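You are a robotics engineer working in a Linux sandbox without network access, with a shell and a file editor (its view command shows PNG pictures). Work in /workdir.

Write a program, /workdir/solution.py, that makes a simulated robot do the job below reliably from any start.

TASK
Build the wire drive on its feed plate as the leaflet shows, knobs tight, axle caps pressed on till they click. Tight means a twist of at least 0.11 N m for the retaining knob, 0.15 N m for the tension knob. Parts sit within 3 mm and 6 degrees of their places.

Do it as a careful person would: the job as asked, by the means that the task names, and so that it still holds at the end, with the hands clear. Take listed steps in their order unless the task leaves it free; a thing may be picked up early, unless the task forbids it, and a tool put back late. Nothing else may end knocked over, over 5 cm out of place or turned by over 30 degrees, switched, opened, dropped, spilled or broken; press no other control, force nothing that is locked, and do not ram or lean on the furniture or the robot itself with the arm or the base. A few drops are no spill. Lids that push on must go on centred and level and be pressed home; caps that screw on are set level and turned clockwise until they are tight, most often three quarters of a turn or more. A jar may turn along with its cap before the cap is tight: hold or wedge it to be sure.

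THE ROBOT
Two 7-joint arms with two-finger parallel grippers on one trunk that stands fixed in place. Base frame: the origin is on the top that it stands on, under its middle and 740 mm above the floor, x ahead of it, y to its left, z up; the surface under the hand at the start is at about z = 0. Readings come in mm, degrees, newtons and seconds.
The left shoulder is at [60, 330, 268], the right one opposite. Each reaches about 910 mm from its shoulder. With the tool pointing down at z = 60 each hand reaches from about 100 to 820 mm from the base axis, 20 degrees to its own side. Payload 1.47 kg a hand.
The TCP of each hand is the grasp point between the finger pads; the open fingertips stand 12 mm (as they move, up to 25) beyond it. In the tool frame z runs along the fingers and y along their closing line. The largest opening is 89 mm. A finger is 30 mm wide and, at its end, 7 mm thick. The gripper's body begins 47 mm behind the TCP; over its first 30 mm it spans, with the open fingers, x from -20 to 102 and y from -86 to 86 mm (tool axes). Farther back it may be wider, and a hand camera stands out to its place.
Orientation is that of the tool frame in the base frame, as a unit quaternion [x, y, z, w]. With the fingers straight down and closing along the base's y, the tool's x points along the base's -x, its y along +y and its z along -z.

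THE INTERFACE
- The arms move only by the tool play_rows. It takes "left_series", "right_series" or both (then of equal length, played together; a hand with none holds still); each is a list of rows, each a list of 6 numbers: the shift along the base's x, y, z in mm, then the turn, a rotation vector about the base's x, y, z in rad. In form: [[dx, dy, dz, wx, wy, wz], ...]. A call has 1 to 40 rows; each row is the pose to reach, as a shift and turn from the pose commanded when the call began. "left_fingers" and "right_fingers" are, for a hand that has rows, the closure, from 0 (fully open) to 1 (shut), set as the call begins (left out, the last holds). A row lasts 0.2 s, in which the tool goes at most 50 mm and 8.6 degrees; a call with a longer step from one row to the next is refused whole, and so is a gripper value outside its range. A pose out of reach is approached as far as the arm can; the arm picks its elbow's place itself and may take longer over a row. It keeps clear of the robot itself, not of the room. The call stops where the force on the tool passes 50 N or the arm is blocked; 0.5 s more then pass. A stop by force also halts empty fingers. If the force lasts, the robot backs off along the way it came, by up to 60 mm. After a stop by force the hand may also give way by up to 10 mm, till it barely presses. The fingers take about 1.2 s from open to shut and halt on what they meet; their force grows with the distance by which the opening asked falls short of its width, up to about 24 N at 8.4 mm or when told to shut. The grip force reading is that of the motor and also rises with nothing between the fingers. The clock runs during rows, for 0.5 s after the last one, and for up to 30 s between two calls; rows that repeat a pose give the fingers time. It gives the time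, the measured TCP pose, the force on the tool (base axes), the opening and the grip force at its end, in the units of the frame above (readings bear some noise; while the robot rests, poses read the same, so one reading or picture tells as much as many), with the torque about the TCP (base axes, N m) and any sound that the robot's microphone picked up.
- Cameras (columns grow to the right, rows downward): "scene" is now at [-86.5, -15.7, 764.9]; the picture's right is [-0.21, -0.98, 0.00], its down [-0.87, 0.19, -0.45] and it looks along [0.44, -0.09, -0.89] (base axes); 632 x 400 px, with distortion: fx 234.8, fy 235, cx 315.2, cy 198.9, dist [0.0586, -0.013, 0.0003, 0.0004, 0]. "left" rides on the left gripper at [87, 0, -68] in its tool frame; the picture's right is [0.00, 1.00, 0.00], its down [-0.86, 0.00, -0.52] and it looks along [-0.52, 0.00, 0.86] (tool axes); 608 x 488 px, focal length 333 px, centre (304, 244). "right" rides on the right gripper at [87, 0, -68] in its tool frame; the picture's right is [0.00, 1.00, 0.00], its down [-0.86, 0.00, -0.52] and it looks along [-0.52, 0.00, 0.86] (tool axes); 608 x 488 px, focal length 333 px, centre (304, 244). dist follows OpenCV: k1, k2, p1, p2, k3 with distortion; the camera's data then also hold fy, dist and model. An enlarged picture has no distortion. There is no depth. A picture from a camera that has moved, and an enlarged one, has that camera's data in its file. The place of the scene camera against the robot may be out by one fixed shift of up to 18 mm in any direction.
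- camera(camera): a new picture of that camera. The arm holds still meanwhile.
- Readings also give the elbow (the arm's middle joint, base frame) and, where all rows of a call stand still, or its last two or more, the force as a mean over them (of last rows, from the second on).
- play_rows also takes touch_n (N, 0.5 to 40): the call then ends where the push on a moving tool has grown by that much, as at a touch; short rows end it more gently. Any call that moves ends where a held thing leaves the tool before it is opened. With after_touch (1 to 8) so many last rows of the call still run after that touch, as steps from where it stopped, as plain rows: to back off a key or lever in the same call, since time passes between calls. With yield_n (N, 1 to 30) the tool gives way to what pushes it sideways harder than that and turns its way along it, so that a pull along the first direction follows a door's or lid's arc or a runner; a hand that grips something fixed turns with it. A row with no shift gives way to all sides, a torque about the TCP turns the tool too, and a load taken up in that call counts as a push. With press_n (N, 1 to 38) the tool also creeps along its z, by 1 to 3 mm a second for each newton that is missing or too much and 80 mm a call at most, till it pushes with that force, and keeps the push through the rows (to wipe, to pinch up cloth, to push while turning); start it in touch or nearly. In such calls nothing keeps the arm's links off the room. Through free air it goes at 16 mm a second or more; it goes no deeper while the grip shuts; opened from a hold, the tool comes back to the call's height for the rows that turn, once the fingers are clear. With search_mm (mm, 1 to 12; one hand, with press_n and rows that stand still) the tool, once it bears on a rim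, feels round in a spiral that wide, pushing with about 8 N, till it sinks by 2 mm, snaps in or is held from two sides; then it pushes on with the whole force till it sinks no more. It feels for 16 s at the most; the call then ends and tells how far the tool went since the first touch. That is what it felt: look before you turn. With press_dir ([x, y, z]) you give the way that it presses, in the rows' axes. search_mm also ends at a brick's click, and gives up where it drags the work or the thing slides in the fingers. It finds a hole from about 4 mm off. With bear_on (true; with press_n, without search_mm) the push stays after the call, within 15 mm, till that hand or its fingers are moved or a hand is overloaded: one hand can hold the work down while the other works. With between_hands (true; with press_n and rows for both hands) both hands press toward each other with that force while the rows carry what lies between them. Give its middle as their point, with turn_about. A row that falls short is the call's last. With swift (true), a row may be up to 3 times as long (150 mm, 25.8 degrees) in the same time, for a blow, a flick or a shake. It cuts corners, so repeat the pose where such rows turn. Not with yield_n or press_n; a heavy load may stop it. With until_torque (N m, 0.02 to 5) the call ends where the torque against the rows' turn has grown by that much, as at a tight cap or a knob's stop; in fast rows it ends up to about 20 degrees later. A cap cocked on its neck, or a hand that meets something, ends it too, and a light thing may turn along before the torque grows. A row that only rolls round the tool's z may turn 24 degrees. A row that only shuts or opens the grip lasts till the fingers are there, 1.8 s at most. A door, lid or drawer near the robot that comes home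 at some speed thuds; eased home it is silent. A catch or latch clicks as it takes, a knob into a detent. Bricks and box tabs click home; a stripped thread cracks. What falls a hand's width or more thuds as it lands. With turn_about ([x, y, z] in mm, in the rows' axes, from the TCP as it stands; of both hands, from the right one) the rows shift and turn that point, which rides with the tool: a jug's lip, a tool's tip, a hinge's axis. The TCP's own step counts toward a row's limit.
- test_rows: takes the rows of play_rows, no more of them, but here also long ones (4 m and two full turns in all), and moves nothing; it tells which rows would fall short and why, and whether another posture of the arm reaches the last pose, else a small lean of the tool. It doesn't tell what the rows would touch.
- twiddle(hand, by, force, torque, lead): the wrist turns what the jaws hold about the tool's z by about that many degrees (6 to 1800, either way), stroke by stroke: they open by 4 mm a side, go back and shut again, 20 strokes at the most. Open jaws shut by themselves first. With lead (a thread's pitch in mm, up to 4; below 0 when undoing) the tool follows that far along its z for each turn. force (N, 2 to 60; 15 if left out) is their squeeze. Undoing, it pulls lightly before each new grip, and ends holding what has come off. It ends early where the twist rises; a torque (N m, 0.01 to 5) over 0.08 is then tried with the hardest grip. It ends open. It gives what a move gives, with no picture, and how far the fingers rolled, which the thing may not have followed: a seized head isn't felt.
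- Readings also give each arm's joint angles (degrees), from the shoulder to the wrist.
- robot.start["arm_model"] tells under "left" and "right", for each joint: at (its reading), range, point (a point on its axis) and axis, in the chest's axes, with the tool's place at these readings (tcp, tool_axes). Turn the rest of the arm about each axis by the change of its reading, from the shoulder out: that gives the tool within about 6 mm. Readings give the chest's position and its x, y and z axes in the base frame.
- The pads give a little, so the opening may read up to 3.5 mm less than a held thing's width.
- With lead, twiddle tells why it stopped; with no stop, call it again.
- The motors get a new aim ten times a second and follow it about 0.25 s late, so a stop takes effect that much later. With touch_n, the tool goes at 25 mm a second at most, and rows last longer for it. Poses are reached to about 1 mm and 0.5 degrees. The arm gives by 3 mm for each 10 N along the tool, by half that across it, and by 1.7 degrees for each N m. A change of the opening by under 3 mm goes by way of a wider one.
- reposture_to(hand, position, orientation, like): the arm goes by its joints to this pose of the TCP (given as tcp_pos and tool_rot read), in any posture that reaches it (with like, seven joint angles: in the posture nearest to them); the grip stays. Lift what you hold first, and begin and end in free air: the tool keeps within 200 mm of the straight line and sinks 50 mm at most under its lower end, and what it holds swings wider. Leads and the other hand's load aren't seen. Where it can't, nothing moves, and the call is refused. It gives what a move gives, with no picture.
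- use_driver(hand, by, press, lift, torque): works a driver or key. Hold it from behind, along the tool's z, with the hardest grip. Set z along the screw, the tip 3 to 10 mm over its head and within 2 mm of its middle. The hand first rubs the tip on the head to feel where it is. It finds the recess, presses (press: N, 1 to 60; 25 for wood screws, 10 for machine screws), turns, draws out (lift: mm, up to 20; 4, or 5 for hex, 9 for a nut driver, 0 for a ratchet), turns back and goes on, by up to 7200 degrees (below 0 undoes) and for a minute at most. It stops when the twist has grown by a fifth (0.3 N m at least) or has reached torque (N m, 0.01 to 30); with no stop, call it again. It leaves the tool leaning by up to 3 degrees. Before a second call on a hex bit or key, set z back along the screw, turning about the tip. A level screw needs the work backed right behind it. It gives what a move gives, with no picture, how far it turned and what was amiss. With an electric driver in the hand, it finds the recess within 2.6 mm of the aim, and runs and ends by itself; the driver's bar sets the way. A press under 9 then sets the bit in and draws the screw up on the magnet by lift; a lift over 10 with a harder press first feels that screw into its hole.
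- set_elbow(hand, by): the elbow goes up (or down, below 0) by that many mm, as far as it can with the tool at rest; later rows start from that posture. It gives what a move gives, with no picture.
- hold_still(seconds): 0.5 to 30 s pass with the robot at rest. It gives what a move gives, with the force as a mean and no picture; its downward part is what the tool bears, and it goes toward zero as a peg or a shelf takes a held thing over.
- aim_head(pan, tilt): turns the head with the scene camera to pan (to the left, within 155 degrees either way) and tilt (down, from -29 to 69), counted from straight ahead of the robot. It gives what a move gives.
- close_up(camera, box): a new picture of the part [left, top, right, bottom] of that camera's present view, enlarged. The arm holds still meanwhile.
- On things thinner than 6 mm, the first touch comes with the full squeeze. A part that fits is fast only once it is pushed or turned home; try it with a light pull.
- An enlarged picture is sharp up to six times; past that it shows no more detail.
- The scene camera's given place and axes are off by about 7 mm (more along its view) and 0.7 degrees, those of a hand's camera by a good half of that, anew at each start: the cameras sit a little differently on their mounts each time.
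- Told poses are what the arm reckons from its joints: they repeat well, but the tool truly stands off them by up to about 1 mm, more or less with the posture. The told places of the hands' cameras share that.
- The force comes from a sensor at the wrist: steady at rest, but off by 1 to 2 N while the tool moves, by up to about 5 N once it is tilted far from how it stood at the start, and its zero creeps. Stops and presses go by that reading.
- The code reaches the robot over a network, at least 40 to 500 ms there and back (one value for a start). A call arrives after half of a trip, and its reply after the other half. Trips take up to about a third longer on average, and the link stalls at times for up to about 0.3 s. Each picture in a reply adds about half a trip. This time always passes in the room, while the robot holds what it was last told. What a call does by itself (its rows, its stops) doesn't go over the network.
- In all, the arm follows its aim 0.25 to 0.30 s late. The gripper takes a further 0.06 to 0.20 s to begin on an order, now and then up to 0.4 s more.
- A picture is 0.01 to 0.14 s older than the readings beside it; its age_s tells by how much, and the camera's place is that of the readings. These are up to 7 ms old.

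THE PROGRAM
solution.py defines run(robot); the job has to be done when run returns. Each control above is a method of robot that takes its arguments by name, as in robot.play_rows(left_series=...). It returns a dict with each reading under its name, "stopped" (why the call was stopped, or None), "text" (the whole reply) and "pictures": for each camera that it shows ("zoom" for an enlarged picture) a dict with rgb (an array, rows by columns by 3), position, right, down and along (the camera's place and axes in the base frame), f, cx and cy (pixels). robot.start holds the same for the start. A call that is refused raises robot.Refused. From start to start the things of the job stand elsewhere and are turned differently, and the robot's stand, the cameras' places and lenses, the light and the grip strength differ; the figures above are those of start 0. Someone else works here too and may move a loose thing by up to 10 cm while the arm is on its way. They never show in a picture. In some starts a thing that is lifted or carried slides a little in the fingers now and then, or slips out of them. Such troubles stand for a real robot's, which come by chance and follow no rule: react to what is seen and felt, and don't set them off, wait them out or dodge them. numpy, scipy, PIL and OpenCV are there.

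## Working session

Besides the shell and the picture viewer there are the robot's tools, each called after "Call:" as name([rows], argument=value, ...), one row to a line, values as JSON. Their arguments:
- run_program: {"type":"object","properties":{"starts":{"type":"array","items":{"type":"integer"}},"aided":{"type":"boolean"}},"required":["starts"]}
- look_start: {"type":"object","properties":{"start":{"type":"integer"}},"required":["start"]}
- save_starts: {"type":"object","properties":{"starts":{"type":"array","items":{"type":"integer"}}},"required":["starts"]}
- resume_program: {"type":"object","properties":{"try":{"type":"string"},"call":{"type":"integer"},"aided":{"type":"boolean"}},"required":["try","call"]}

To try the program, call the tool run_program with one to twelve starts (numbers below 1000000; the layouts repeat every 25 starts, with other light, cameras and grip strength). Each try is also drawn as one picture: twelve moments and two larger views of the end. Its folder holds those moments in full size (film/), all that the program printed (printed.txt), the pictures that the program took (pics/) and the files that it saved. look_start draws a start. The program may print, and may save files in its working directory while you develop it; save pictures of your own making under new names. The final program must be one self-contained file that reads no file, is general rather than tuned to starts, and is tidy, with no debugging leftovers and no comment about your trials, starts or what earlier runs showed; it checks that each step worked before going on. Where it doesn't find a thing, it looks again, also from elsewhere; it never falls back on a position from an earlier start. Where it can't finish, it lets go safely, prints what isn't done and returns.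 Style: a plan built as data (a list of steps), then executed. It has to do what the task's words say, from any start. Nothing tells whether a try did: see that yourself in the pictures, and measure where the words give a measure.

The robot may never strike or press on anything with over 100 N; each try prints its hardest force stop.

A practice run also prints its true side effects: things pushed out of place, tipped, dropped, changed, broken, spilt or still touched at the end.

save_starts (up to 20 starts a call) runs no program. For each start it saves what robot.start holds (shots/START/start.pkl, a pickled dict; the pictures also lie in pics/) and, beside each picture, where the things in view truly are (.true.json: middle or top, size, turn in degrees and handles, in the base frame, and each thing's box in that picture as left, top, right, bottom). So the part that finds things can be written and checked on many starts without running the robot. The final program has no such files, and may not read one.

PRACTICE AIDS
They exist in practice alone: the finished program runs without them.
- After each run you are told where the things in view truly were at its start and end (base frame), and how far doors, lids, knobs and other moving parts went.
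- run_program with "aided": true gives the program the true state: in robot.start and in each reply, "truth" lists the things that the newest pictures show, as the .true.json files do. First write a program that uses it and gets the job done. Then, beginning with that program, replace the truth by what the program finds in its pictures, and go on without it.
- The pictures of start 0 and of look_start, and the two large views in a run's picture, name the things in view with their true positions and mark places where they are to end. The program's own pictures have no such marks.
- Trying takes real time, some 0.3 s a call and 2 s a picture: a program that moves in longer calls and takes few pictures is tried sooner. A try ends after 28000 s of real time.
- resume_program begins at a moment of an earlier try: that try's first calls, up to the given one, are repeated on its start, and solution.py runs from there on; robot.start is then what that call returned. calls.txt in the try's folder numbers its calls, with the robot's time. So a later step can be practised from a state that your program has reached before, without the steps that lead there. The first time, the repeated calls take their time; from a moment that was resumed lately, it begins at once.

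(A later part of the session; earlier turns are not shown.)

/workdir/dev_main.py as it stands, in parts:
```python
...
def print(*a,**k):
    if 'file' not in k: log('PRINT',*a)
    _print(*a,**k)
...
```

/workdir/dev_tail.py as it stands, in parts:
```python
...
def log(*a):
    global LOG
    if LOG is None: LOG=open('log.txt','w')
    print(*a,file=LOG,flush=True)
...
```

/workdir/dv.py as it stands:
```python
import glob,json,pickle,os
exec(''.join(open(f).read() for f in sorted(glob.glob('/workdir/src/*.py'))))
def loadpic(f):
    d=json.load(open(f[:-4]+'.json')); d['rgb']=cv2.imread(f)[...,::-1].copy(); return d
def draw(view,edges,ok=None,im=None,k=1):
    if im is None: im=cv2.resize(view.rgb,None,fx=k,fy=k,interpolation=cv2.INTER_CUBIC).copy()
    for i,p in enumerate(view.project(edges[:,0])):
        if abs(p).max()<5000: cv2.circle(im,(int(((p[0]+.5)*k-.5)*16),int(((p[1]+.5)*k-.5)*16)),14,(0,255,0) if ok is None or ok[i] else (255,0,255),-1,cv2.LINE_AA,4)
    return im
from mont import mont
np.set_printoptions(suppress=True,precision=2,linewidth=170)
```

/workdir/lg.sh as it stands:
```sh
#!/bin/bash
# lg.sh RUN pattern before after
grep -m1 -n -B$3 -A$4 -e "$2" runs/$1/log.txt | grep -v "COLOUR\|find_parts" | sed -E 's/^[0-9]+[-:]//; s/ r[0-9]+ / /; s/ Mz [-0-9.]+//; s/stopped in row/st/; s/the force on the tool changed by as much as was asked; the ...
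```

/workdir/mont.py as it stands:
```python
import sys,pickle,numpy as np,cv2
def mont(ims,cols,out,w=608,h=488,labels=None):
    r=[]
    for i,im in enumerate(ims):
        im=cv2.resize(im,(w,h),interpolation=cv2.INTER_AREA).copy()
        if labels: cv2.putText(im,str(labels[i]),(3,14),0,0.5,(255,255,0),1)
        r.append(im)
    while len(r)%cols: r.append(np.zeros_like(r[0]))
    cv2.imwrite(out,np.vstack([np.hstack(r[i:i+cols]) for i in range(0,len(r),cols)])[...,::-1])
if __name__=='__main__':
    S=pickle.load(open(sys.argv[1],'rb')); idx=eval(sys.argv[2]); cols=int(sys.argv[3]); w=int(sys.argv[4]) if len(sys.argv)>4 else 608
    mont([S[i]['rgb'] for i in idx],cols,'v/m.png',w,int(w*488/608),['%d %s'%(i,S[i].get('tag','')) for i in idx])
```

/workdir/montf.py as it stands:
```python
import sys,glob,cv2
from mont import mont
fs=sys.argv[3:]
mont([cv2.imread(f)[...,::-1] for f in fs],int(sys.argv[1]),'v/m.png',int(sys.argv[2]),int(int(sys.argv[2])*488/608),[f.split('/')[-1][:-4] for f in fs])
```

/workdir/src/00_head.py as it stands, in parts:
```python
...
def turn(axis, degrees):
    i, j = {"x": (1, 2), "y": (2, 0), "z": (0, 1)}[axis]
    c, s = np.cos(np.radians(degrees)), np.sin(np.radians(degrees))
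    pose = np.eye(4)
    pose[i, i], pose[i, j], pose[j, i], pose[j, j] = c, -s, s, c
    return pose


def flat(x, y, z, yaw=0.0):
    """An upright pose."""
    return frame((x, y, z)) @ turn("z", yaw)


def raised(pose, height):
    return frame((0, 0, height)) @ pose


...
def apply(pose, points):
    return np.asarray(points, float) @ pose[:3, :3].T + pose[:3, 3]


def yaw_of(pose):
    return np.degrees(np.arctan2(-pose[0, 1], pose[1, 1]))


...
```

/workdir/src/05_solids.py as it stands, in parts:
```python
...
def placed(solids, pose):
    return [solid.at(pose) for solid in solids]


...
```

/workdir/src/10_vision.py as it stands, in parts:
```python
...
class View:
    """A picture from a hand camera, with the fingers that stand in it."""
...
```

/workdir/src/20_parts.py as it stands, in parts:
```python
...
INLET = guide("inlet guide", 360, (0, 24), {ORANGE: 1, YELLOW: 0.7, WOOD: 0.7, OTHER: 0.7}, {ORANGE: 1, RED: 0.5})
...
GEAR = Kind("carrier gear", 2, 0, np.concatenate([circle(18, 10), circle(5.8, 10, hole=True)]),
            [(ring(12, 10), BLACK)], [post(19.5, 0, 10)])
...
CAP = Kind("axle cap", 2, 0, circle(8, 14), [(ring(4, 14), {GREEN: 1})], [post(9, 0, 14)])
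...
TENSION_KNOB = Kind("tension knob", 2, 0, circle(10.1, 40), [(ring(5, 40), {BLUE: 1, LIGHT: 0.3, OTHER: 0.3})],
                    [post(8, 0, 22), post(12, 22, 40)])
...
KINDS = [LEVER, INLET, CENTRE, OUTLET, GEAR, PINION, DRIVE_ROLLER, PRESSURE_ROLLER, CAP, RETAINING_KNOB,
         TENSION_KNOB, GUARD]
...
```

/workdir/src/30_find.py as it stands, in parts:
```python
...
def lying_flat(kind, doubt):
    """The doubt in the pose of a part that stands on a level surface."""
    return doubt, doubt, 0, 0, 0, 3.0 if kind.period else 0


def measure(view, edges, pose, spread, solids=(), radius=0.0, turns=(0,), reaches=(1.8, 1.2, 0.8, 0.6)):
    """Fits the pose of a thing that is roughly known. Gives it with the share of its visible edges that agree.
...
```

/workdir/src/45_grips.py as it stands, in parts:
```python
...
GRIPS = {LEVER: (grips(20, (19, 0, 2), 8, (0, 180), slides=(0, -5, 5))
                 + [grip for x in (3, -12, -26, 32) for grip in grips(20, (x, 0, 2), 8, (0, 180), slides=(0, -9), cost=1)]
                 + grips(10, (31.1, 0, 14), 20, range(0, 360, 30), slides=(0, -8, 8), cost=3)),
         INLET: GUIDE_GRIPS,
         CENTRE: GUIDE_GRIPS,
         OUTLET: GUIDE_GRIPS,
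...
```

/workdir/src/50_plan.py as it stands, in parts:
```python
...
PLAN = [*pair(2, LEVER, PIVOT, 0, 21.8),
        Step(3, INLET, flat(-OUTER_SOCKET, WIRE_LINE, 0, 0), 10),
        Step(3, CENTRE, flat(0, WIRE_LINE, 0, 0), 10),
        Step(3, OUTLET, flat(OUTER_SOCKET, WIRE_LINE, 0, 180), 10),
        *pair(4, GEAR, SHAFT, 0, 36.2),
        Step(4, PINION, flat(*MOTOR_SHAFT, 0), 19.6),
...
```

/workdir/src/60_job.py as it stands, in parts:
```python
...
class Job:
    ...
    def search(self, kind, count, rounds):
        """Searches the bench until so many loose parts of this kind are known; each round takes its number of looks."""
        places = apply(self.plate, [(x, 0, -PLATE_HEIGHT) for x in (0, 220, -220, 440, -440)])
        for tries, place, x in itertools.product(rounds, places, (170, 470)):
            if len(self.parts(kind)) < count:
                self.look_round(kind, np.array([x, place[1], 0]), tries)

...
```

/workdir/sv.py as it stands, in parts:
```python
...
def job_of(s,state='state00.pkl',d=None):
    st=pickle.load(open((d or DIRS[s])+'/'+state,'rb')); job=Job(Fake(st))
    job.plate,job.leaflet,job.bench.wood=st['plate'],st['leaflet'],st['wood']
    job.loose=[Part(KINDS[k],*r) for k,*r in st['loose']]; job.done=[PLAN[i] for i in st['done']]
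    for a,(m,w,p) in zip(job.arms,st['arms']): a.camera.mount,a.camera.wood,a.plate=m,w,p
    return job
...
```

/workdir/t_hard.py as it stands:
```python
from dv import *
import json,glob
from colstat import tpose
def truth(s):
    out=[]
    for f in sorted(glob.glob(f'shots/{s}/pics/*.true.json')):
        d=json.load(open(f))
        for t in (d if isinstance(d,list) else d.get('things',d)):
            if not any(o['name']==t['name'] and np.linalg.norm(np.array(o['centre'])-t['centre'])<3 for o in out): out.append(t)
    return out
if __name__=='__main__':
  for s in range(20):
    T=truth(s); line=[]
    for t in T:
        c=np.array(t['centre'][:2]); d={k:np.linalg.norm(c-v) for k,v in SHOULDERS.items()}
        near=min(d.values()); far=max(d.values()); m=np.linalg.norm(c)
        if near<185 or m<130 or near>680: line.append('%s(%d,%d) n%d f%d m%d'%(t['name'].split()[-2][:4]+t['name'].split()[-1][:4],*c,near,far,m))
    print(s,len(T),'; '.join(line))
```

```bash
cd /workdir; python3 - <<'EOF'
import re,glob,numpy as np
for f in sorted(glob.glob('runs/037_start*/log.txt')):
    L=open(f).read().split('\n'); step=''
    for i,l in enumerate(L):
        if l.startswith('====='): step=l[6:40]
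        if ' sight d ' in l and ' sight d ' not in L[i+1]:
            m=re.search(r'measure (\d+) sight d \[(.*?)\] dyaw (\S+) tilt \[(.*?)\] share (\S+)',l)
            d=np.array(m[2].split(),float); t=np.array(m[4].split(),float)
            if np.linalg.norm(d)>1.4 or float(m[5])<0.7 or abs(t).max()>1.2:
                nxt=next((x for x in L[i:] if 'SHORT' in x or 'PRINT' in x),'')
                print(f[9:17],step,m[1],d,m[3],t,m[5],'|',re.sub(r'.*?(-?[\d.]+ lateral)',r'\1',nxt)[:50])
EOF
```

```text
start15/ step 3: outlet guide on the torch  75 [-0.26 -0.01 -0.43] -0.13 [-1.23  0.06] 1.00 | 0.6 lateral [0.52 0.03] []
start15/ step 7: axle cap on the torch side 133 [ 3.93 -1.53  0.02] 0.00 [ 0.23 -0.15] 0.64 | 11.3 lateral [0.1  0.71] []
start15/ step 7: axle cap on the torch side 136 [-0.69  0.21  0.11] 0.00 [ 0.01 -0.16] 0.69 | 3.8 lateral [ 4.52 -1.79] ['snap']
start15/ step 7: axle cap on the torch side 139 [ 0.73 -0.43  0.13] -0.00 [0.29 0.18] 0.60 | 12.9 lateral [ 3.71 -2.91] []
start2/l step 2: pressure lever on the torc 46 [ 0.13 -2.33 -1.01] -0.02 [-0.   -0.38] 0.99 | -1.1 lateral [ 0.71 -0.95] []
start3/l step 2: pressure lever on the torc 46 [-0.2  -1.36 -0.69] 0.04 [-0.01  0.29] 0.99 | -0.2 lateral [0.47 0.09] []
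start3/l step 9: tension knob on the torch  170 [ 3.   -0.64 -0.39] 0.00 [-0.86  0.5 ] 0.74 | 9.3 lateral [ 0.22 -0.47] []
start3/l step 9: tension knob on the torch  181 [ 1.33 -0.28 -0.64] -0.00 [-0.48  0.44] 0.96 | 7.0 lateral [-0.21  0.86] []
start5/l step 10: gear guard 163 [-0.13  1.23 -0.79] 0.00 [-0.12  0.05] 1.00 | -0.8 lateral [ 0.4  -0.16] []
start7/l step 3: inlet guide on the wire-in 54 [ 4.03  0.02 -0.31] -0.06 [ 0.05 -0.01] 0.63 | 11.9 lateral [ 0.48 -1.22] []
start7/l step 7: axle cap on the wire-in si 136 [-0.2  -2.49  0.5 ] -0.00 [0.19 0.64] 0.92 | -0.4 lateral [1.03 1.51] []
start9/l step 2: pressure lever on the wire 43 [ 3.73  2.45 -0.15] -0.09 [-0.17 -0.04] 0.24 | 3.2 lateral [ 7.01 -2.68] []
start9/l step 2: pressure lever on the wire 45 [ 0.16 -0.83 -0.  ] -0.15 [-0.08 -0.74] 0.28 | 2.5 lateral [ 9.29 -3.54] []
start9/l step 2: pressure lever on the wire 57 [-2.93 -0.66 -0.11] 0.55 [1.73 0.13] 0.77 | 21.6 lateral [ 0.27 -0.68] []
start9/l step 2: pressure lever on the wire 59 [ 1.41  0.77 -0.43] -0.07 [ 1.02 -0.46] 0.83 | 1.0 lateral [-0.17 -0.76] []
start9/l step 3: inlet guide on the wire-in 77 [ 1.38 -0.26 -0.01] -0.01 [-0.12 -0.36] 0.98 | 0.4 lateral [ 1.05 -0.05] []
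start9/l step 4: carrier gear on the torch  103 [0.15 0.84 1.17] 0.00 [ 0.13 -0.08] 0.90 | 2.0 lateral [0.42 0.3 ] []
```

```bash
cd /workdir; for x in "15 133" "3 170" "7 54" "9 43" "9 57" "2 46" "7 136"; do set -- $x; grep -B12 "measure $2 sight" runs/037_start$1/log.txt | grep "pick d" | tail -1 | cut -c1-90; done; python3 montf.py 4 390 runs/037_start15/m130.jpg runs/037_start15/m133.jpg runs/037_start3/m168.jpg runs/037_start3/m170.jpg runs/037_start7/m052.jpg runs/037_start7/m054.jpg runs/037_start9/m041.jpg runs/037_start9/m043.jpg runs/037_start2/m044.jpg runs/037_start2/m046.jpg runs/037_start7/m133.jpg runs/037_start7/m136.jpg
```

```text
   measure 130 pick d [-0.19 -0.11 -0.  ] dyaw 0.00 tilt [-0.  0.] share 1.00 n 34
   measure 168 pick d [-0.01  0.11  0.  ] dyaw -0.00 tilt [0. 0.] share 1.00 n 50
   measure 52 pick d [-0.66 -0.11 -0.  ] dyaw -0.32 tilt [0. 0.] share 0.96 n 46
   measure 55 pick d [-0.54  0.22 -0.  ] dyaw 0.23 tilt [-0. -0.] share 0.98 n 133
   measure 44 pick d [ 0.68  0.51 -0.  ] dyaw -0.58 tilt [-0. -0.] share 0.88 n 152
   measure 133 pick d [-0.23 -0.36  0.  ] dyaw -0.00 tilt [-0.  0.] share 1.00 n 36
```

View /workdir/v/m.png

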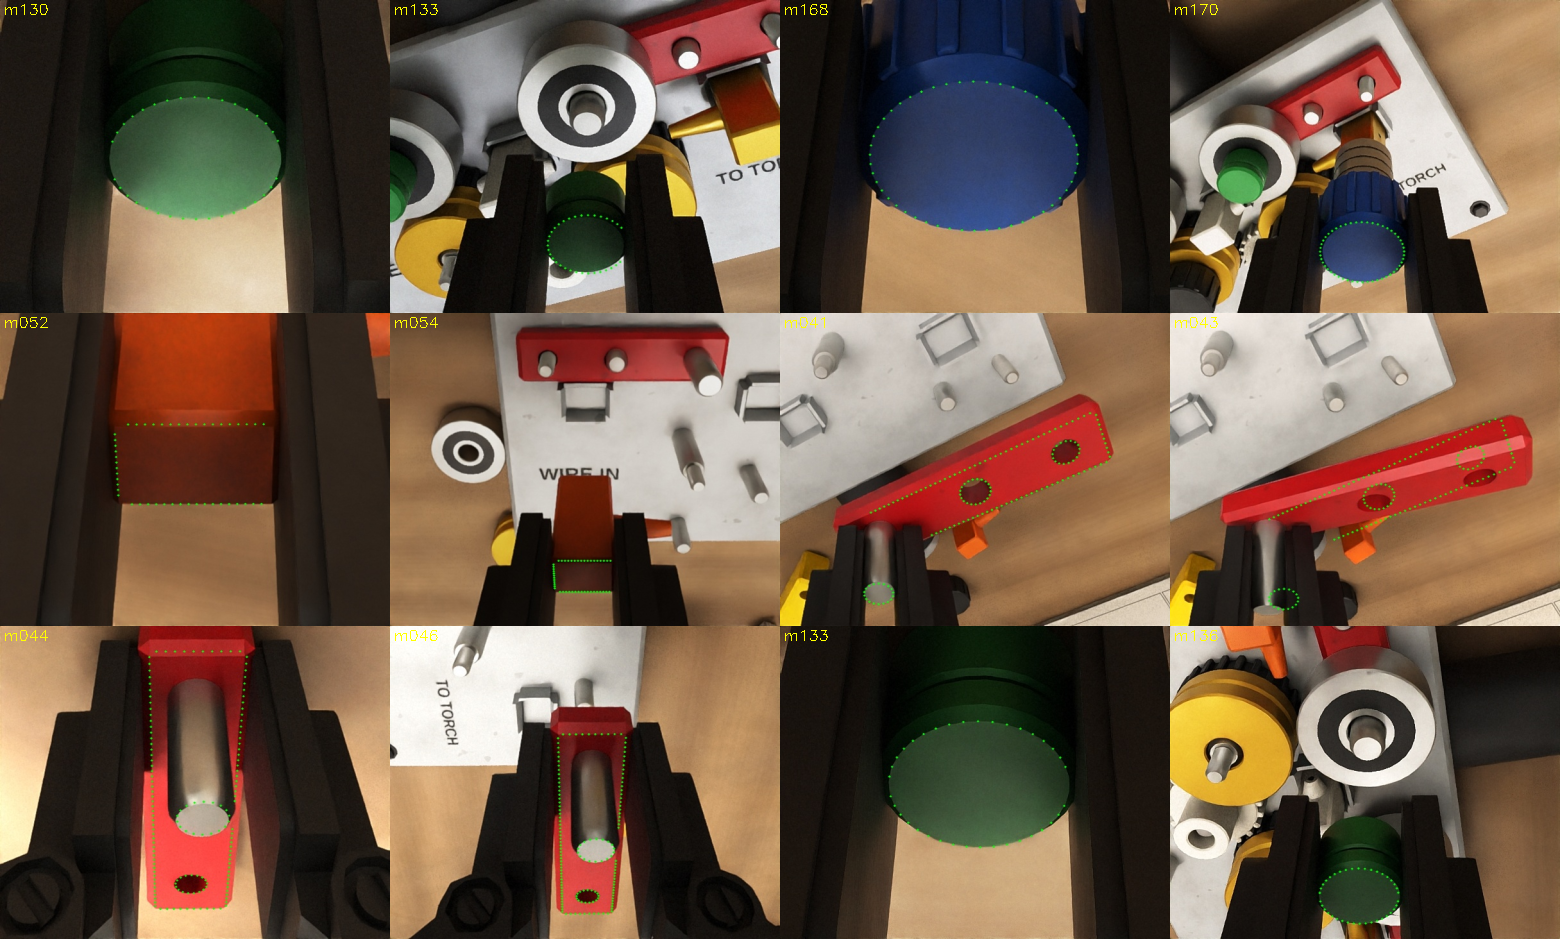

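```bash
cd /workdir; ./lg.sh 037_start7 "measure 136 sight" 0 50 180
```

```text
   measure 136 sight d [-0.2  -2.49  0.5 ] dyaw -0.00 tilt [0.19 0.64] share 0.92 n 38
#377 t610  right 5 [  1.5   3.  -23.9] -> [292.0, 25.2, 121.1] F [0.5, -0.4, -0.4] w 17.6  
#378 t612  right 5 [-0.2  0.2 -6.4] -> [292.3, 25.5, 115.1] F [0.5, -0.5, -0.4] w 17.6  
#379 t613  right 3 [-0.5 -0.1 -1.4] -> [291.1, 25.6, 113.9] F [0.5, -0.4, -0.3] w 17.6  
#380 t615  right 3 [ 0.7 -0.2 -1.2] -> [292.2, 25.7, 112.8] F [0.4, -0.3, -0.5] w 17.6  
#381 t616  right 4 [  0.    0.  -10.6] {'touch_n': 8} -> [292.3, 25.9, 108.6] F [0.2, -0.4, 0.1] w 17.2 st 4 (right hand): TOUCH
#382 t618  right 6 [  0.    0.  -10.4] {'touch_n': 16} -> [292.8, 26.9, 103.8] F [-0.6, -1.2, 9.1] w 17.2  
   SHORT step 7: axle cap on the wire-in side -0.4 lateral [1.03 1.51] []
#383 t619  right 3 [-2.5 -2.1  0. ] -> [291.4, 25.3, 103.9] F [1.9, -0.1, 7.7] w 17.2  
#384 t621  right 1 [0. 0. 0.] {'right': 0.76} -> [291.4, 24.5, 103.9] F [0.4, -0.6, -0.5] w 22.0  
#385 t622  right 4 [-1.4 -2.4 26.4] -> [288.1, 21.1, 124.9] F [0.4, -0.5, -0.4] w 22.0  
#386 t624  right 1 [0. 0. 0.] {'right': 1.0} -> [288.2, 21.1, 124.8] F [0.5, -0.5, -0.4] w 0.0  
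#387 t626  right 11 [  1.8   1.  -21.5] {'touch_n': 15} -> [291.0, 23.6, 121.8] F [0.4, -0.9, 1.1] w 0.0 st 8 (right hand): TOUCH
   PRESSED 6.5 []
#388 t627  right 3 [-1.  -1.5 -0.5] -> [289.8, 22.1, 121.4] F [0.1, -1.1, 1.4] w 0.0  
#389 t630  right 10 [  0.2   0.  -18.1] {'touch_n': 28} -> [295.2, 31.9, 120.6] F [2.6, 5.9, 22.8] w 0.0  
   PRESSED 5.3 []
#390 t631  right 3 [-5.2 -9.8  0.7] -> [287.3, 14.3, 114.7] F [-0.1, -1.3, 1.0] w 0.0 st 3 (right hand): the force on the tool passed its limit at 50 N (the reading {'heard': 'snap
PRINT step 7: axle cap on the wire-in side: the right hand was stopped: st 3 (right hand): the force on the tool passed its limit at 50 N (the readings are from after the stop); th
#391 t632  right 1 [0. 0. 0.] {'right': 0.96} -> [287.3, 14.5, 115.2] F [-0.1, -0.3, 0.8] w 3.6  {'stops so far': '1, the hardest at 50 N'}
#392 t634  right 4 [ 0.6  0.5 39.5] -> [288.1, 14.5, 154.5] F [0.4, -0.6, -0.5] w 4.0  {'stops so far': '1, the hardest at 50 N'}
#393 t636  right 8 [-0.8 -0.2 75.2] {'right': 0.0} -> [287.2, 14.7, 229.1] F [0.3, -0.6, -0.6] w 88.4  {'stops so far': '1, the hardest at 50 N'}
#394 camera right
#395 t641  right 18 [ 0.4 -0.5  0.6] {'right': 0.0} -> [288.0, 14.3, 229.7] F [0.7, -0.5, -0.3] w 88.4  {'stops so far': '1, the hardest at 50 N'}
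#396 camera right
#397 t648  right 33 [-0.4 -0.  -0.2] {'right': 0.0} -> [287.6, 14.5, 229.8] F [0.0, -0.6, -0.5] w 88.4  {'stops so far': '1, the hardest at 50 N'}
#398 camera right
#399 t656  right 34 [-314.  -837.2   99.8] -> [-26.8, -823.4, 329.6] F [0.6, -0.6, -0.4] w 88.4  {'stops so far': '1, the hardest at 50 N'}
#400 t658 reposture_to right 0  {'hand': 'right'} -> [-27.0, -823.4, 329.8] F [0.4, -0.7, -0.5] w 88.4  {'stops so far': '1, the hardest at 50 N'}
#401 t665  left 33 [ 315.  -808.4  -99.3] {'left': 0.0} -> [287.0, 14.8, 230.2] F [-0.1, 0.0, -1.1] w 88.8  {'stops so far': '1, the hardest at 50 N'}
#402 camera left
#403 t670  left 18 [ 0.4 -0.4  0.2] {'left': 0.0} -> [287.8, 14.6, 230.7] F [0.2, -0.4, -1.0] w 88.8  {'stops so far': '1, the hardest at 50 N'}
#404 camera left
#405 t674  left 1 [0. 0. 0.] {'left': 0.71} -> [287.8, 14.6, 230.7] F [-0.1, -0.4, -0.9] w 26.0  {'stops so far': '1, the hardest at 50 N'}
   choice left cost 5.1 grip 2.8 [101.85 239.89  32.75] yaw 112.00 tilt [-9.41 23.29]
#406 test_rows ok
#407 t680  left 25 [-165.   175.   -85.5] {'left': 0.71} -> [122.7, 189.4, 145.3] F [-0.5, -0.1, -0.7] w 26.0  {'stops so far': '1, the hardest at 50 N'}
#408 camera left
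```

```bash
cd /workdir; ./lg.sh 037_start9 "===== step 2" 0 75 170 | tail -58
```

```text
#49 close_up right
   measure 38 locate d [ 0.23  0.33 -0.  ] dyaw 0.21  share 0.86 n 178
#50 t141  right 5 [  0.4   0.6 -24.4] -> [272.0, -385.1, 62.6] F [-0.4, 0.1, 0.0] w 18.0  
#51 t143  right 5 [ -0.7   0.1 -23.8] {'touch_n': 5} -> [271.2, -385.2, 38.9] F [-0.4, 0.0, 0.2] w 18.0  
#52 t145  right 1 [0. 0. 0.] {'right': 1.0} -> [271.1, -385.2, 39.0] F [-0.3, -0.1, 0.2] w 9.9  
#53 close_up right
   measure 39 pick d [0.4  0.27 0.  ] dyaw 0.09  share 0.95 n 147
#54 t148  right 7 [ -0.2  -0.1 118. ] -> [270.8, -385.3, 156.6] F [-0.4, -0.1, -0.5] w 9.9  
#55 t153  right 21 [ 90.5 184.2   0.2] -> [361.4, -200.9, 156.7] F [-0.2, 0.2, -0.8] w 9.9  
#56 t158  right 20 [-63.2 219.1   0.3] -> [298.0, 17.6, 157.4] F [-0.1, -0.1, -0.5] w 9.9  
#57 close_up right
   measure 40 sight d [-0.24  0.48  0.12] dyaw 0.02  share 0.82 n 110
   measure 41 sight d [ 0.26 -0.06 -0.67] dyaw -0.22 tilt [-1.17 -0.1 ] share 0.82 n 146
#58 t160  right 5 [  0.4   1.2 -35.9] -> [298.2, 19.4, 121.2] F [-0.3, 0.1, -0.4] w 9.9  
#59 t162  right 5 [ 0.2 -0.6 -6.2] -> [298.8, 19.0, 115.2] F [0.1, 0.0, -0.5] w 9.9  
#60 t164  right 10 [  0.    0.  -27.5] {'touch_n': 8} -> [300.1, 17.6, 100.1] F [1.0, -0.4, -0.1] w 9.9 st 9 (right hand): TOUCH
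   SHORT step 2: pressure lever on the wire-in side 10.4 lateral [ 1.7  -1.24] []
#61 t167  right 7 [ 0.   0.  57.2] -> [298.2, 18.1, 157.1] F [0.1, 0.1, -0.6] w 9.9  
#62 t168  right 3 [0.4 0.2 0.5] -> [299.4, 19.0, 157.5] F [-0.4, 0.1, -0.2] w 9.9  
#63 close_up right
   measure 42 sight d [-0.26  0.63  0.11] dyaw 0.01  share 0.82 n 109
   measure 43 sight d [ 3.73  2.45 -0.15] dyaw -0.09 tilt [-0.17 -0.04] share 0.24 n 147
#64 t171  right 6 [ -4.7  -2.4 -35.8] -> [294.1, 16.4, 121.4] F [-0.4, 0.4, -0.5] w 9.9  
#65 t173  right 5 [ 0.6  0.2 -6.2] -> [295.7, 16.8, 115.4] F [-0.5, 0.1, -0.4] w 9.9  
#66 t174  right 3 [-1.  -0.2 -1.2] -> [294.5, 17.0, 114.1] F [-0.4, 0.0, -0.6] w 9.9  
#67 t177  right 9 [  0.    0.  -26.2] {'touch_n': 8} -> [295.5, 16.6, 101.6] F [0.1, -0.2, -0.1] w 9.9 st 8 (right hand): TOUCH
#68 t187  right 1 [0. 0. 0.] {'press_n': 10, 'search_mm': 4, 'press_dir': [0, 0, -1]} -> [301.5, 13.6, 93.1] F [0.2, -0.5, 0.6] w 9.9 st 1 (right hand): it sank and bears
   TEXT the right tool went since the first touch: [5.7, -3.4, -8.1] | st 1 (right hand): it sank and bears again, or is held from two sides; the commanded pose is now th
#69 t188  right 3 [0.  0.  0.5] -> [301.6, 13.8, 93.1] F [0.0, -0.4, 0.4] w 9.9  
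#70 t190  right 2 [ 0.   0.  -5.2] {'touch_n': 8} -> [301.7, 13.9, 93.1] F [-0.2, -0.3, 0.8] w 9.9 st 2 (right hand): TOUCH
   SHORT step 2: pressure lever on the wire-in side 3.2 lateral [ 7.01 -2.68] []
#71 t192  right 8 [ 0.   0.  62.6] -> [301.6, 14.0, 155.3] F [-0.3, 0.7, -0.7] w 9.9  
#72 t194  right 3 [-6.6  1.9  2.5] -> [295.1, 15.9, 158.1] F [-0.3, -0.1, -0.9] w 9.9  
#73 close_up right
   measure 44 sight d [-0.3   0.65  0.14] dyaw 0.02  share 0.84 n 107
   measure 45 sight d [ 0.16 -0.83 -0.  ] dyaw -0.15 tilt [-0.08 -0.74] share 0.28 n 146
#74 t196  right 6 [ -0.5   1.7 -36.1] -> [294.6, 17.3, 121.5] F [-0.1, 0.1, -0.5] w 9.9  
#75 t198  right 5 [ 0.   0.3 -6. ] -> [294.7, 17.7, 115.3] F [-0.3, 0.2, -0.8] w 9.9  
#76 t201  right 10 [  0.    0.  -27.1] {'touch_n': 8} -> [295.2, 18.4, 101.5] F [0.2, -0.3, -0.2] w 9.9 st 8 (right hand): TOUCH
#77 t211  right 1 [0. 0. 0.] {'press_n': 10, 'search_mm': 4, 'press_dir': [0, 0, -1]} -> [303.7, 13.7, 92.7] F [0.0, -0.6, 0.8] w 9.9 st 1 (right hand): it sank and bears
   TEXT the right tool went since the first touch: [8.3, -4.3, -8.3] | st 1 (right hand): it sank and bears again, or is held from two sides; the commanded pose is now th
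#78 t213  right 3 [0.  0.  0.5] -> [303.8, 14.0, 92.7] F [-0.1, -0.1, 0.2] w 9.9  
#79 t214  right 2 [ 0.   0.  -4.5] {'touch_n': 8} -> [303.9, 14.1, 92.7] F [-0.5, -0.2, 0.4] w 9.9 st 2 (right hand): TOUCH
   SHORT step 2: pressure lever on the wire-in side 2.5 lateral [ 9.29 -3.54] []
#80 t217  right 8 [ 0.   0.  62.8] -> [303.8, 14.2, 155.9] F [-0.4, 0.1, -0.9] w 9.9  
PRINT step 2: pressure lever on the wire-in side: the pressure lever does not go home
#81 t218  right 3 [0. 0. 0.] -> [303.7, 14.2, 155.8] F [-0.2, 0.1, -0.7] w 9.9  
#82 test_rows ok
#83 t221  right 9 [113.1  77.6   2.3] -> [416.7, 91.4, 157.8] F [-0.7, 0.2, -0.2] w 4.8  {'heard': 'thud'}
#84 t222  right 5 [  0.1   0.4 -72.7] -> [416.0, 90.9, 156.7] F [-0.9, -0.5, -1.5] w 0.0 st 1 (right hand): the held thing left the tool; the commanded pose is now the 
PRINT step 2: pressure lever on the wire-in side: the right hand was stopped: st 1 (right hand): the held thing left the tool; the commanded pose is now the measured one
#85 t224  right 1 [0. 0. 0.] {'right': 0.96} -> [416.8, 91.4, 157.9] F [-0.3, 0.3, -0.2] w 4.0  
#86 t225  right 3 [0. 0. 0.] -> [416.8, 91.4, 157.9] F [-0.3, 0.2, -0.3] w 4.0  
#87 t228  right 11 [-0.8 -0.5 72. ] {'right': 0.0} -> [415.9, 91.0, 229.8] F [-0.7, 0.1, -0.5] w 88.9  
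#88 camera right
#89 t237  right 35 [-442.6 -914.    99.5] -> [-26.9, -823.0, 328.9] F [-0.4, -0.1, -0.3] w 88.9  
#90 t240 reposture_to right 0  {'hand': 'right'} -> [-27.4, -823.1, 329.1] F [-1.1, 0.0, -0.4] w 88.9  
#91 t242  left 1 [0. 0. 0.] {'left': 0.8} -> [-26.7, 821.7, 329.7] F [0.0, -0.1, -0.4] w 18.0  
```

```bash
cd /workdir; cat > t_slide.py <<'EOF'
from sv import *
import re
def pic(run,job,m):
    L=open(f'runs/{run}/log.txt').read().split('\n'); i=next(k for k,l in enumerate(L) if f' measure {m} ' in l)
    while 'close_up' not in L[i]: i-=1
    n,side=int(L[i].split()[0][1:]),L[i].split()[2]
    k=sum(1 for l in L[:i+1] if re.match(r'#\d+ close_up',l))
    f=sorted(glob.glob(f'runs/{run}/pics/*zoom*.png'),key=lambda f:int(os.path.basename(f).split('_')[0]))[k-1]
    w=float(re.search(r' w ([\d.]+)',next(l for l in L[i::-1] if ' w ' in l))[1])
    return View(loadpic(f),job.arms[side=='right'].camera,w)
if __name__=='__main__':
  for s,kind,a,b in ((15,CAP,130,133),(3,TENSION_KNOB,168,170),(7,INLET,52,54),(7,CAP,133,136),(3,TENSION_KNOB,179,181),(9,GEAR,101,103),(9,INLET,75,77)):
    run=f'037_start{s}'; job=job_of(s,d='runs/'+run); v0,v1=pic(run,job,a),pic(run,job,b)
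    p=flat(*v0.tool[:2,3],0,yaw_of(v0.tool))
    best=max((measure(v0,kind.edges,p@turn('z',t),lying_flat(kind,1),placed(kind.solids,p),6) for t in ((0,90) if kind.period else (0,))),key=lambda r:r[1])
    held=np.linalg.inv(v0.tool)@best[0]; q=v1.tool@held
    print(s,kind.name,'pick share %.2f'%best[1],'held',held[:3,3])
    for z in range(0,-8,-1):
        r=raised(q,z); pose,sh=measure(v1,kind.edges,r,(0.3,0.3,1,1,1,1),placed(kind.solids,r))
        print('    ',z,(np.linalg.inv(v1.tool)@pose-held)[:3,3],round(sh,2),end='')
        if z==-3: print()
    r=max((measure(v1,kind.edges,raised(q,z),(0.3,0.3,1,1,1,1),placed(kind.solids,raised(q,z))) for z in range(0,-8,-1)),key=lambda r:r[1])[0]
    pose,sh=measure(v1,kind.edges,r,(3,3,3,3,3,1),placed(kind.solids,r)); print('\n   free',(np.linalg.inv(v1.tool)@pose-held)[:3,3],np.degrees((np.linalg.inv(v1.tool)@pose)[:2,2]),sh)
EOF
python3 t_slide.py
```

```text
15 axle cap pick share 1.00 held [-4.91  0.02 28.3 ]
     0 [ 0.01 -0.06  0.03] 0.22     -1 [0.01 0.03 1.07] 0.16     -2 [0.23 0.04 3.83] 1.0     -3 [0.14 0.04 3.92] 1.0
     -4 [0.06 0.04 4.  ] 1.0     -5 [-0.03  0.04  4.08] 1.0     -6 [-0.11  0.05  4.17] 1.0     -7 [ 0.01 -0.    7.  ] 0.0
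   free [-0.14  0.1   4.21] [-0.12 -0.21] 1.0
3 tension knob pick share 1.00 held [-0.02 -0.07 53.78]
     0 [0.13 0.18 0.8 ] 0.26     -1 [-0.   -0.08  2.97] 0.92     -2 [-0.11 -0.08  3.05] 0.92     -3 [-0.21 -0.08  3.13] 0.92
     -4 [-0.32 -0.07  3.21] 0.92     -5 [-0.43 -0.09  3.29] 0.94     -6 [-0.04 -0.05  7.09] 0.28     -7 [-0.02 -0.04  7.27] 0.28
   free [ 0.23 -0.11  2.78] [0.54 0.17] 0.92
7 inlet guide pick share 0.93 held [ 0.26 -0.25 49.26]
     0 [-0.    0.02 -0.02] 0.03     -1 [-0.    0.02  0.99] 0.03     -2 [0.78 0.09 3.6 ] 1.0     -3 [0.67 0.1  3.68] 1.0
     -4 [0.56 0.09 3.75] 1.0     -5 [0.44 0.09 3.83] 1.0     -6 [-0.02 -0.02  5.45] 0.53     -7 [-0.05  0.03  5.54] 0.54
   free [0.95 0.27 3.75] [-1.66  0.27] 1.0
7 axle cap pick share 1.00 held [-0.86  0.36 28.36]
     0 [-0.02  0.03 -0.53] 0.49     -1 [-0.07  0.04 -0.33] 0.43     -2 [0.02 0.   2.32] 0.26     -3 [-0.04 -0.    2.44] 0.26
     -4 [-0.09 -0.    2.58] 0.26     -5 [-0.07  0.01  4.05] 0.29     -6 [-0.03  0.01  5.99] 0.0     -7 [-0.03  0.01  7.  ] 0.0
   free [-0.34 -0.06 -2.41] [0.22 0.17] 0.9714285714285714
3 tension knob pick share 0.98 held [-0.6  -0.12 53.93]
     0 [ 0.19 -0.1   1.73] 0.96     -1 [ 0.09 -0.1   1.81] 0.96     -2 [-0.02 -0.11  1.88] 0.96     -3 [-0.11 -0.11  1.96] 0.96
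     -4 [-0.22 -0.12  2.04] 0.94     -5 [-0.01 -0.05  5.69] 0.34     -6 [ 0.01 -0.03  5.86] 0.34     -7 [ 0.03 -0.05  6.05] 0.38
   free [ 0.28 -0.15  1.69] [0.16 0.27] 0.96
9 carrier gear pick share 0.85 held [-0.51 -0.15 25.94]
     0 [ 0.08  0.16 -0.01] 0.88     -1 [-0.02  0.15  0.1 ] 0.88     -2 [-0.13  0.11  0.21] 0.87     -3 [-0.13  0.04  1.08] 0.51
     -4 [-0.06  0.09  3.74] 0.15     -5 [-0.08  0.02  4.66] 0.14     -6 [-0.08  0.07  5.7 ] 0.17     -7 [-0.12  0.03  6.59] 0.1
   free [ 1.24  0.18 -0.98] [ 0.1  -0.15] 0.9032258064516129
9 inlet guide pick share 1.00 held [ 0.72 -0.42 41.64]
     0 [0.18 0.06 0.01] 1.0     -1 [0.09 0.05 0.07] 1.0     -2 [ 0.01 -0.02  1.74] 0.66     -3 [ 0.01 -0.02  1.84] 0.66
     -4 [0.02 0.12 3.91] 0.41     -5 [0.02 0.16 4.89] 0.41     -6 [0.02 0.19 5.87] 0.41     -7 [0.03 0.22 6.85] 0.41
   free [0.2  0.33 0.03] [-0.78 -0.26] 1.0
```

```bash
cd /workdir; ./lg.sh 037_start7 "measure 136 sight" 20 0 180; ./lg.sh 037_start3 "===== step 9" 0 90 150 | grep -v "#.*close_up\|test_rows" | sed -n '12,200p' | grep "sight\|SHORT\|touch_n\|press_n\|PRINT\|=====" 
```

```text
#364 test_rows ok
#365 test_rows ok
#366 t596  right 10 [ 155.6 -276.    -8.4] {'right': 0.71} -> [454.1, -317.6, 144.1] F [0.3, -0.4, -0.4] w 26.0  
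#367 camera right
   measure 131 locate d [ 1.4  -1.81  0.  ] dyaw 0.00  share 0.82 n 40
#368 t598  right 6 [  0.4  -2.2 -77.3] -> [454.4, -319.7, 67.1] F [0.5, -0.4, -0.2] w 26.0  
#369 close_up right
   measure 132 locate d [-0.32  0.11  0.  ] dyaw -0.00  share 0.88 n 40
#370 t600  right 5 [  0.1   0.2 -24.3] -> [454.3, -319.7, 42.9] F [0.1, -0.4, -0.3] w 26.0  
#371 t602  right 4 [  0.2   0.2 -15.1] {'touch_n': 5} -> [454.8, -319.7, 27.7] F [0.3, -0.4, -0.5] w 26.0  
#372 t603  right 1 [0. 0. 0.] {'right': 1.0} -> [454.9, -319.7, 27.8] F [0.6, -0.3, -0.1] w 17.6  
#373 close_up right
   measure 133 pick d [-0.23 -0.36  0.  ] dyaw -0.00  share 1.00 n 36
#374 t605  right 7 [ -0.5  -0.  118. ] -> [454.1, -319.3, 146.1] F [0.6, -0.4, -0.6] w 17.6  
#375 t608  right 12 [-163.6  341.7   -0.4] -> [290.3, 22.4, 145.1] F [0.3, -0.3, -0.4] w 17.6  
#376 close_up right
   measure 134 sight d [-0.36  0.09 -0.03] dyaw 0.02  share 0.94 n 48
   measure 135 sight d [1.47 0.57 0.  ] dyaw 0.00  share 1.00 n 18
   measure 136 sight d [-0.2  -2.49  0.5 ] dyaw -0.00 tilt [0.19 0.64] share 0.92 n 38
   measure 158 sight d [ 0.06 -0.92 -0.07] dyaw -0.05  share 0.98 n 111
   measure 159 sight d [0.25 0.02 0.42] dyaw -0.00 tilt [0.44 0.17] share 0.98 n 50
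#499 t864  left 4 [  0.   0. -11.] {'touch_n': 8} -> [340.9, 279.2, 123.9] F [0.8, 0.2, 0.1] w 24.1 st 4 (left hand): TOUCHc 
   SHORT step 9: tension knob on the wire-in side 4.4 lateral [0.14 0.08] []
   measure 160 sight d [-0.09 -0.87 -0.01] dyaw -0.04  share 0.98 n 112
   measure 161 sight d [0.4  0.22 0.24] dyaw 0.00 tilt [0.27 0.26] share 0.98 n 50
#505 t872  left 4 [  0.    0.  -11.1] {'touch_n': 8} -> [340.3, 278.7, 119.2] F [-1.4, -0.5, 4.8] w 24.1  
   SHORT step 9: tension knob on the wire-in side -0.1 lateral [ 0.2  -0.23] []
===== step 9: tension knob on the torch side
#545 t993  right 4 [ -1.8   3.8 -15.6] {'touch_n': 5} -> [233.3, 314.5, 57.4] F [-0.6, 0.3, 0.7] w 31.9  
```

```bash
cd /workdir; cat > t_slide2.py <<'EOF'
from t_slide import *
import collections
res=collections.defaultdict(list); D=[]
for s in (1,2,3,5,6,7,9,15,16):
    run=f'037_start{s}'; job=job_of(s,d='runs/'+run); L=open(f'runs/{run}/log.txt').read().split('\n'); a=None
    for i,l in enumerate(L):
        if l.startswith('====='): kind=[st.kind for st in PLAN if st.name==l[6:]][0]
        if 'choice' in l: choice=l
        if ' pick d ' in l: a=int(l.split()[1]); ch=choice
        if ' sight d ' in l and ' sight d ' not in L[i+1] and a:
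            b=int(l.split()[1]); v0,v1=pic(run,job,a),pic(run,job,b); a=None
            starts=[v0.tool@np.linalg.inv(g.tool) for g in GRIPS[kind] if g.firm and g.gap==4]
            starts=[flat(*p[:2,3],0,yaw_of(p)) for p in starts]
            best=max((measure(v0,kind.edges,p,lying_flat(kind,1),placed(kind.solids,p),2) for p in starts),key=lambda r:r[1])
            if best[1]<.7: continue
            held=np.linalg.inv(v0.tool)@best[0]; q=v1.tool@held; top=kind.edges[:,0].mean(0)
            out=[]
            for sp in ((1,1,1),(.4,.4,2.5),(4,4,4)):
                pose,sh=measure(v1,kind.edges,q,(*sp,1,1,1 if kind.period else 0),placed(kind.solids,q))
                out+=[*(apply(np.linalg.inv(v1.tool)@pose,top)-apply(held,top)),sh]
            D.append((s,KINDS.index(kind),v1,held))
            if out[3]>.75: res[kind.name].append(out)
for k,r in res.items():
    r=np.array(r); print('%-16s'%k,len(r),'mean',r.mean(0)); print(' '*19,' std',r.std(0))
EOF
python3 t_slide2.py
```

```text
pressure lever   16 mean [-0.39  0.01  0.42  0.94 -0.24  0.01  0.29  0.94 -0.52  0.01  0.55  0.93]
                     std [0.28 0.06 0.32 0.05 0.16 0.05 0.27 0.05 0.38 0.07 0.38 0.05]
inlet guide      8 mean [-0.11 -0.09  0.16  0.94 -0.04 -0.06  0.1   0.94 -1.01 -0.06  0.92  0.94]
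                     std [0.04 0.09 0.06 0.07 0.02 0.07 0.06 0.06 0.53 0.11 0.47 0.07]
centre guide     9 mean [-0.09 -0.33  0.05  0.9  -0.02  0.   -0.01  0.92 -0.8  -0.45  0.62  0.9 ]
                     std [0.08 0.47 0.07 0.07 0.02 0.04 0.06 0.04 0.85 0.71 0.67 0.07]
outlet guide     9 mean [-0.18 -0.33  0.17  0.96 -0.05 -0.01  0.06  1.   -1.05 -0.35  0.92  0.95]
                     std [0.09 0.45 0.06 0.06 0.02 0.06 0.08 0.   0.47 0.42 0.38 0.06]
carrier gear     17 mean [-0.21  0.01  0.2   0.9  -0.11  0.01  0.11  0.9  -0.29  0.01  0.29  0.9 ]
                     std [0.37 0.05 0.3  0.04 0.16 0.05 0.13 0.04 0.5  0.06 0.44 0.04]
motor pinion     9 mean [-0.12 -0.    0.04  0.94 -0.03 -0.   -0.04  0.94 -1.59 -0.    1.21  0.88]
                     std [0.08 0.02 0.19 0.03 0.02 0.02 0.23 0.03 1.8  0.03 1.49 0.08]
drive roller     18 mean [-0.21 -0.01  0.19  0.98 -0.13 -0.    0.11  0.98 -0.28 -0.    0.25  0.98]
                     std [0.4  0.08 0.34 0.02 0.15 0.06 0.13 0.02 0.55 0.07 0.48 0.02]
pressure roller  18 mean [ 0.03  0.01 -0.03  1.    0.01  0.01 -0.01  1.    0.03  0.01 -0.04  1.  ]
                     std [0.47 0.02 0.42 0.   0.27 0.02 0.25 0.   0.58 0.02 0.52 0.  ]
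axle cap         14 mean [-0.15 -0.    0.16  0.94 -0.06 -0.    0.07  0.94 -0.42  0.    0.43  0.94]
                     std [0.16 0.03 0.17 0.03 0.06 0.03 0.09 0.03 0.44 0.04 0.44 0.03]
retaining knob   11 mean [ 0.12 -0.02 -0.08  0.91  0.03 -0.02  0.    0.91  0.23 -0.01 -0.18  0.91]
                     std [0.34 0.11 0.3  0.07 0.11 0.13 0.12 0.07 0.62 0.1  0.57 0.07]
tension knob     10 mean [ 0.06 -0.01  0.11  0.96  0.01 -0.01  0.16  0.96  0.04 -0.01  0.14  0.96]
                     std [0.27 0.03 0.43 0.04 0.09 0.03 0.56 0.04 0.37 0.03 0.62 0.04]
gear guard       4 mean [-0.2   0.01  0.14  0.99 -0.16  0.01  0.11  0.99 -0.22  0.01  0.16  0.99]
                     std [0.27 0.02 0.2  0.   0.24 0.02 0.17 0.   0.28 0.02 0.22 0.  ]
```

```bash
cd /workdir; J=1 ./lg.sh 037_start2 "===== step 7: axle cap on the torch" 0 34 250; echo; J=1 ./lg.sh 037_start1 "===== step 8: retaining knob on the torch" 0 14 250
```

```text
===== step 7: axle cap on the torch side
#346 t550  left 1 [0. 0. 0.] {'left': 0.71} -> [340.4, 121.2, 154.2] F [0.0, -0.2, 0.2] J 55 -18 -18 148 -8 50 -58 w 25.9  
   choice left cost 3.2 grip 0.3 [ 247.47 -311.84   28.3 ] yaw -166.00  [345.78  57.6  105.3 ] yaw 159.94 
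#347 test_rows left hand would fall short: (row 15: the arm would meet the other arm; short by 6.0 mm and 1.0 degrees; another posture of the arm reaches the last pose)
#348 t552  left 1 [0. 0. 0.] {'left': 0.71} -> [340.4, 121.2, 154.2] F [0.1, -0.1, 0.2] J 55 -18 -18 148 -8 50 -58 w 25.9  
   choice left cost 4.3 grip 0.0 [ 242.62 -313.04   28.3 ] yaw 64.00  [341.08  59.32 105.3 ] yaw 99.94 
#349 test_rows left hand would fall short: (row 13: the arm would meet the other arm; short by 4.0 mm and 0.0 degrees; another posture of the arm reaches the last pose)
#350 t552  left 1 [0. 0. 0.] {'left': 0.71} -> [340.4, 121.2, 154.2] F [0.1, -0.3, 0.2] J 55 -18 -18 148 -8 50 -58 w 25.9  
   choice left cost 5.9 grip 0.0 [ 242.62 -313.04   28.3 ] yaw -26.00  [341.08  59.32 105.3 ] yaw 99.94 
#351 test_rows ok
#352 test_rows ok
#353 test_rows ok
#354 t557  left 16 [ -98.3 -435.1   -9. ] {'left': 0.71} -> [241.7, -314.2, 144.6] F [-0.2, -0.1, -0.2] J 72 46 3 64 -2 71 -131 w 25.9  
#355 camera left
   measure 121 locate d [-0.95 -2.34  0.  ] dyaw 0.00  share 0.75 n 40
#356 t559  left 6 [ -0.9  -1.9 -76.7] -> [241.5, -315.9, 68.3] F [-0.4, -0.2, 0.1] J 74 50 1 70 -1 60 -131 w 25.9  
#357 close_up left
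   measure 122 locate d [-0.47 -0.17 -0.  ] dyaw 0.00  share 0.82 n 40
#358 t561  left 5 [ -0.7  -0.4 -24.2] -> [240.5, -316.6, 44.3] F [-0.3, -0.2, 0.3] J 73 52 2 70 -2 58 -131 w 25.9  
#359 t562  left 4 [  0.3   0.3 -15.2] {'touch_n': 5} -> [240.5, -316.3, 29.0] F [-0.4, 0.0, 0.1] J 73 53 2 70 -2 56 -131 w 25.9  
#360 t563  left 1 [0. 0. 0.] {'left': 1.0} -> [240.5, -316.2, 29.0] F [-0.5, 0.1, 0.2] J 73 53 2 70 -2 56 -131 w 17.6  
#361 close_up left
   measure 123 pick d [-0.88  0.37 -0.  ] dyaw -0.00  share 0.97 n 37
#362 t565  left 7 [ -0.2   0.1 118. ] -> [240.6, -315.5, 142.3] F [-0.1, 0.0, 0.2] J 72 46 4 65 -3 70 -130 w 17.6  
   TEXT left hand out of reach, approached as far as the arm can: row 5 (row 5: the arm would meet the other arm; short by 4.0 mm and 0.0 degrees)
PRINT step 7: axle cap on the torch side: the left hand fell short
#363 t566  left 3 [0.  0.  4.5] -> [240.5, -316.0, 142.3] F [-0.2, -0.2, 0.2] J 72 46 4 65 -3 70 -130 w 17.6  
   TEXT left hand out of reach, approached as far as the arm can: row 1 (row 1: the arm would meet the other arm; short by 4.0 mm and 0.0 degrees)
PRINT step 7: axle cap on the torch side: the left hand fell short
#364 t567  left 3 [0.  0.  4.5] -> [240.6, -316.0, 142.3] F [-0.1, 0.0, 0.1] J 72 46 4 65 -3 70 -130 w 17.6  
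   TEXT left hand out of reach, approached as far as the arm can: row 1 (row 1: the arm would meet the other arm; short by 4.0 mm and 0.0 degrees)
PRINT step 7: axle cap on the torch side: the left hand fell short
#365 t568  left 3 [0.  0.  4.5] -> [240.5, -316.0, 142.3] F [-0.1, -0.1, 0.2] J 72 46 4 65 -3 70 -130 w 17.6  

===== step 8: retaining knob on the torch side
#417 t723  left 24 [-325.4  500.9  175.3] -> [-26.5, 822.7, 331.2] F [0.8, 0.5, -0.4] J -68 5 -34 95 3 81 -2 w 40.0  
#418 t724  right 1 [0. 0. 0.] {'right': 0.61} -> [-25.7, -822.2, 329.7] F [-1.1, -1.3, 0.7] J -94 4 -6 95 0 81 0 w 35.1  
   choice right cost 7.1 grip 1.5 [202.83 276.54  35.11] yaw 164.00 
#419 test_rows right hand would fall short: (row 31: the arm would meet the other arm; short by 43.0 mm and 2.0 degrees; no clear posture reaches the last pose from here; it does with t
#420 t727  right 1 [0. 0. 0.] {'right': 0.61} -> [-25.7, -822.2, 329.7] F [-0.9, -1.4, 0.8] J -94 4 -6 95 0 81 0 w 35.1  
   choice right cost 8.4 grip 3.2 [207.86 273.81  39.07] yaw 4.00 tilt [-19.55  -1.37]
#421 test_rows right hand would fall short: (row 31: the arm would meet the other arm; short by 19.0 mm and 3.0 degrees; another posture of the arm reaches the last pose)
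#422 t728  right 1 [0. 0. 0.] {'right': 0.61} -> [-25.7, -822.2, 329.7] F [-1.0, -1.6, 0.9] J -94 4 -6 95 0 81 0 w 35.1  
   choice right cost 8.5 grip 1.5 [203.26 270.4   35.11] yaw 24.00 
#423 test_rows right hand would fall short: (row 31: the arm would meet the other arm; short by 29.0 mm and 5.0 degrees; no clear posture reaches the last pose from here; it does with t
#424 t730  right 1 [0. 0. 0.] {'right': 0.61} -> [-25.7, -822.2, 329.7] F [-1.0, -1.4, 0.9] J -94 4 -6 95 0 81 0 w 35.1  
   choice right cost 11.7 grip 0.8 [208.43 274.38  31.87] yaw 174.00 tilt [ 6.94 -0.73]
#425 test_rows right hand would fall short: (row 30: the arm would meet the other arm; short by 20.0 mm and 1.0 degrees; no clear posture reaches the last pose from here; it does with t
#426 t732  right 1 [0. 0. 0.] {'right': 0.61} -> [-25.7, -822.2, 329.7] F [-1.0, -1.6, 0.9] J -94 4 -6 95 0 81 0 w 35.1  
```

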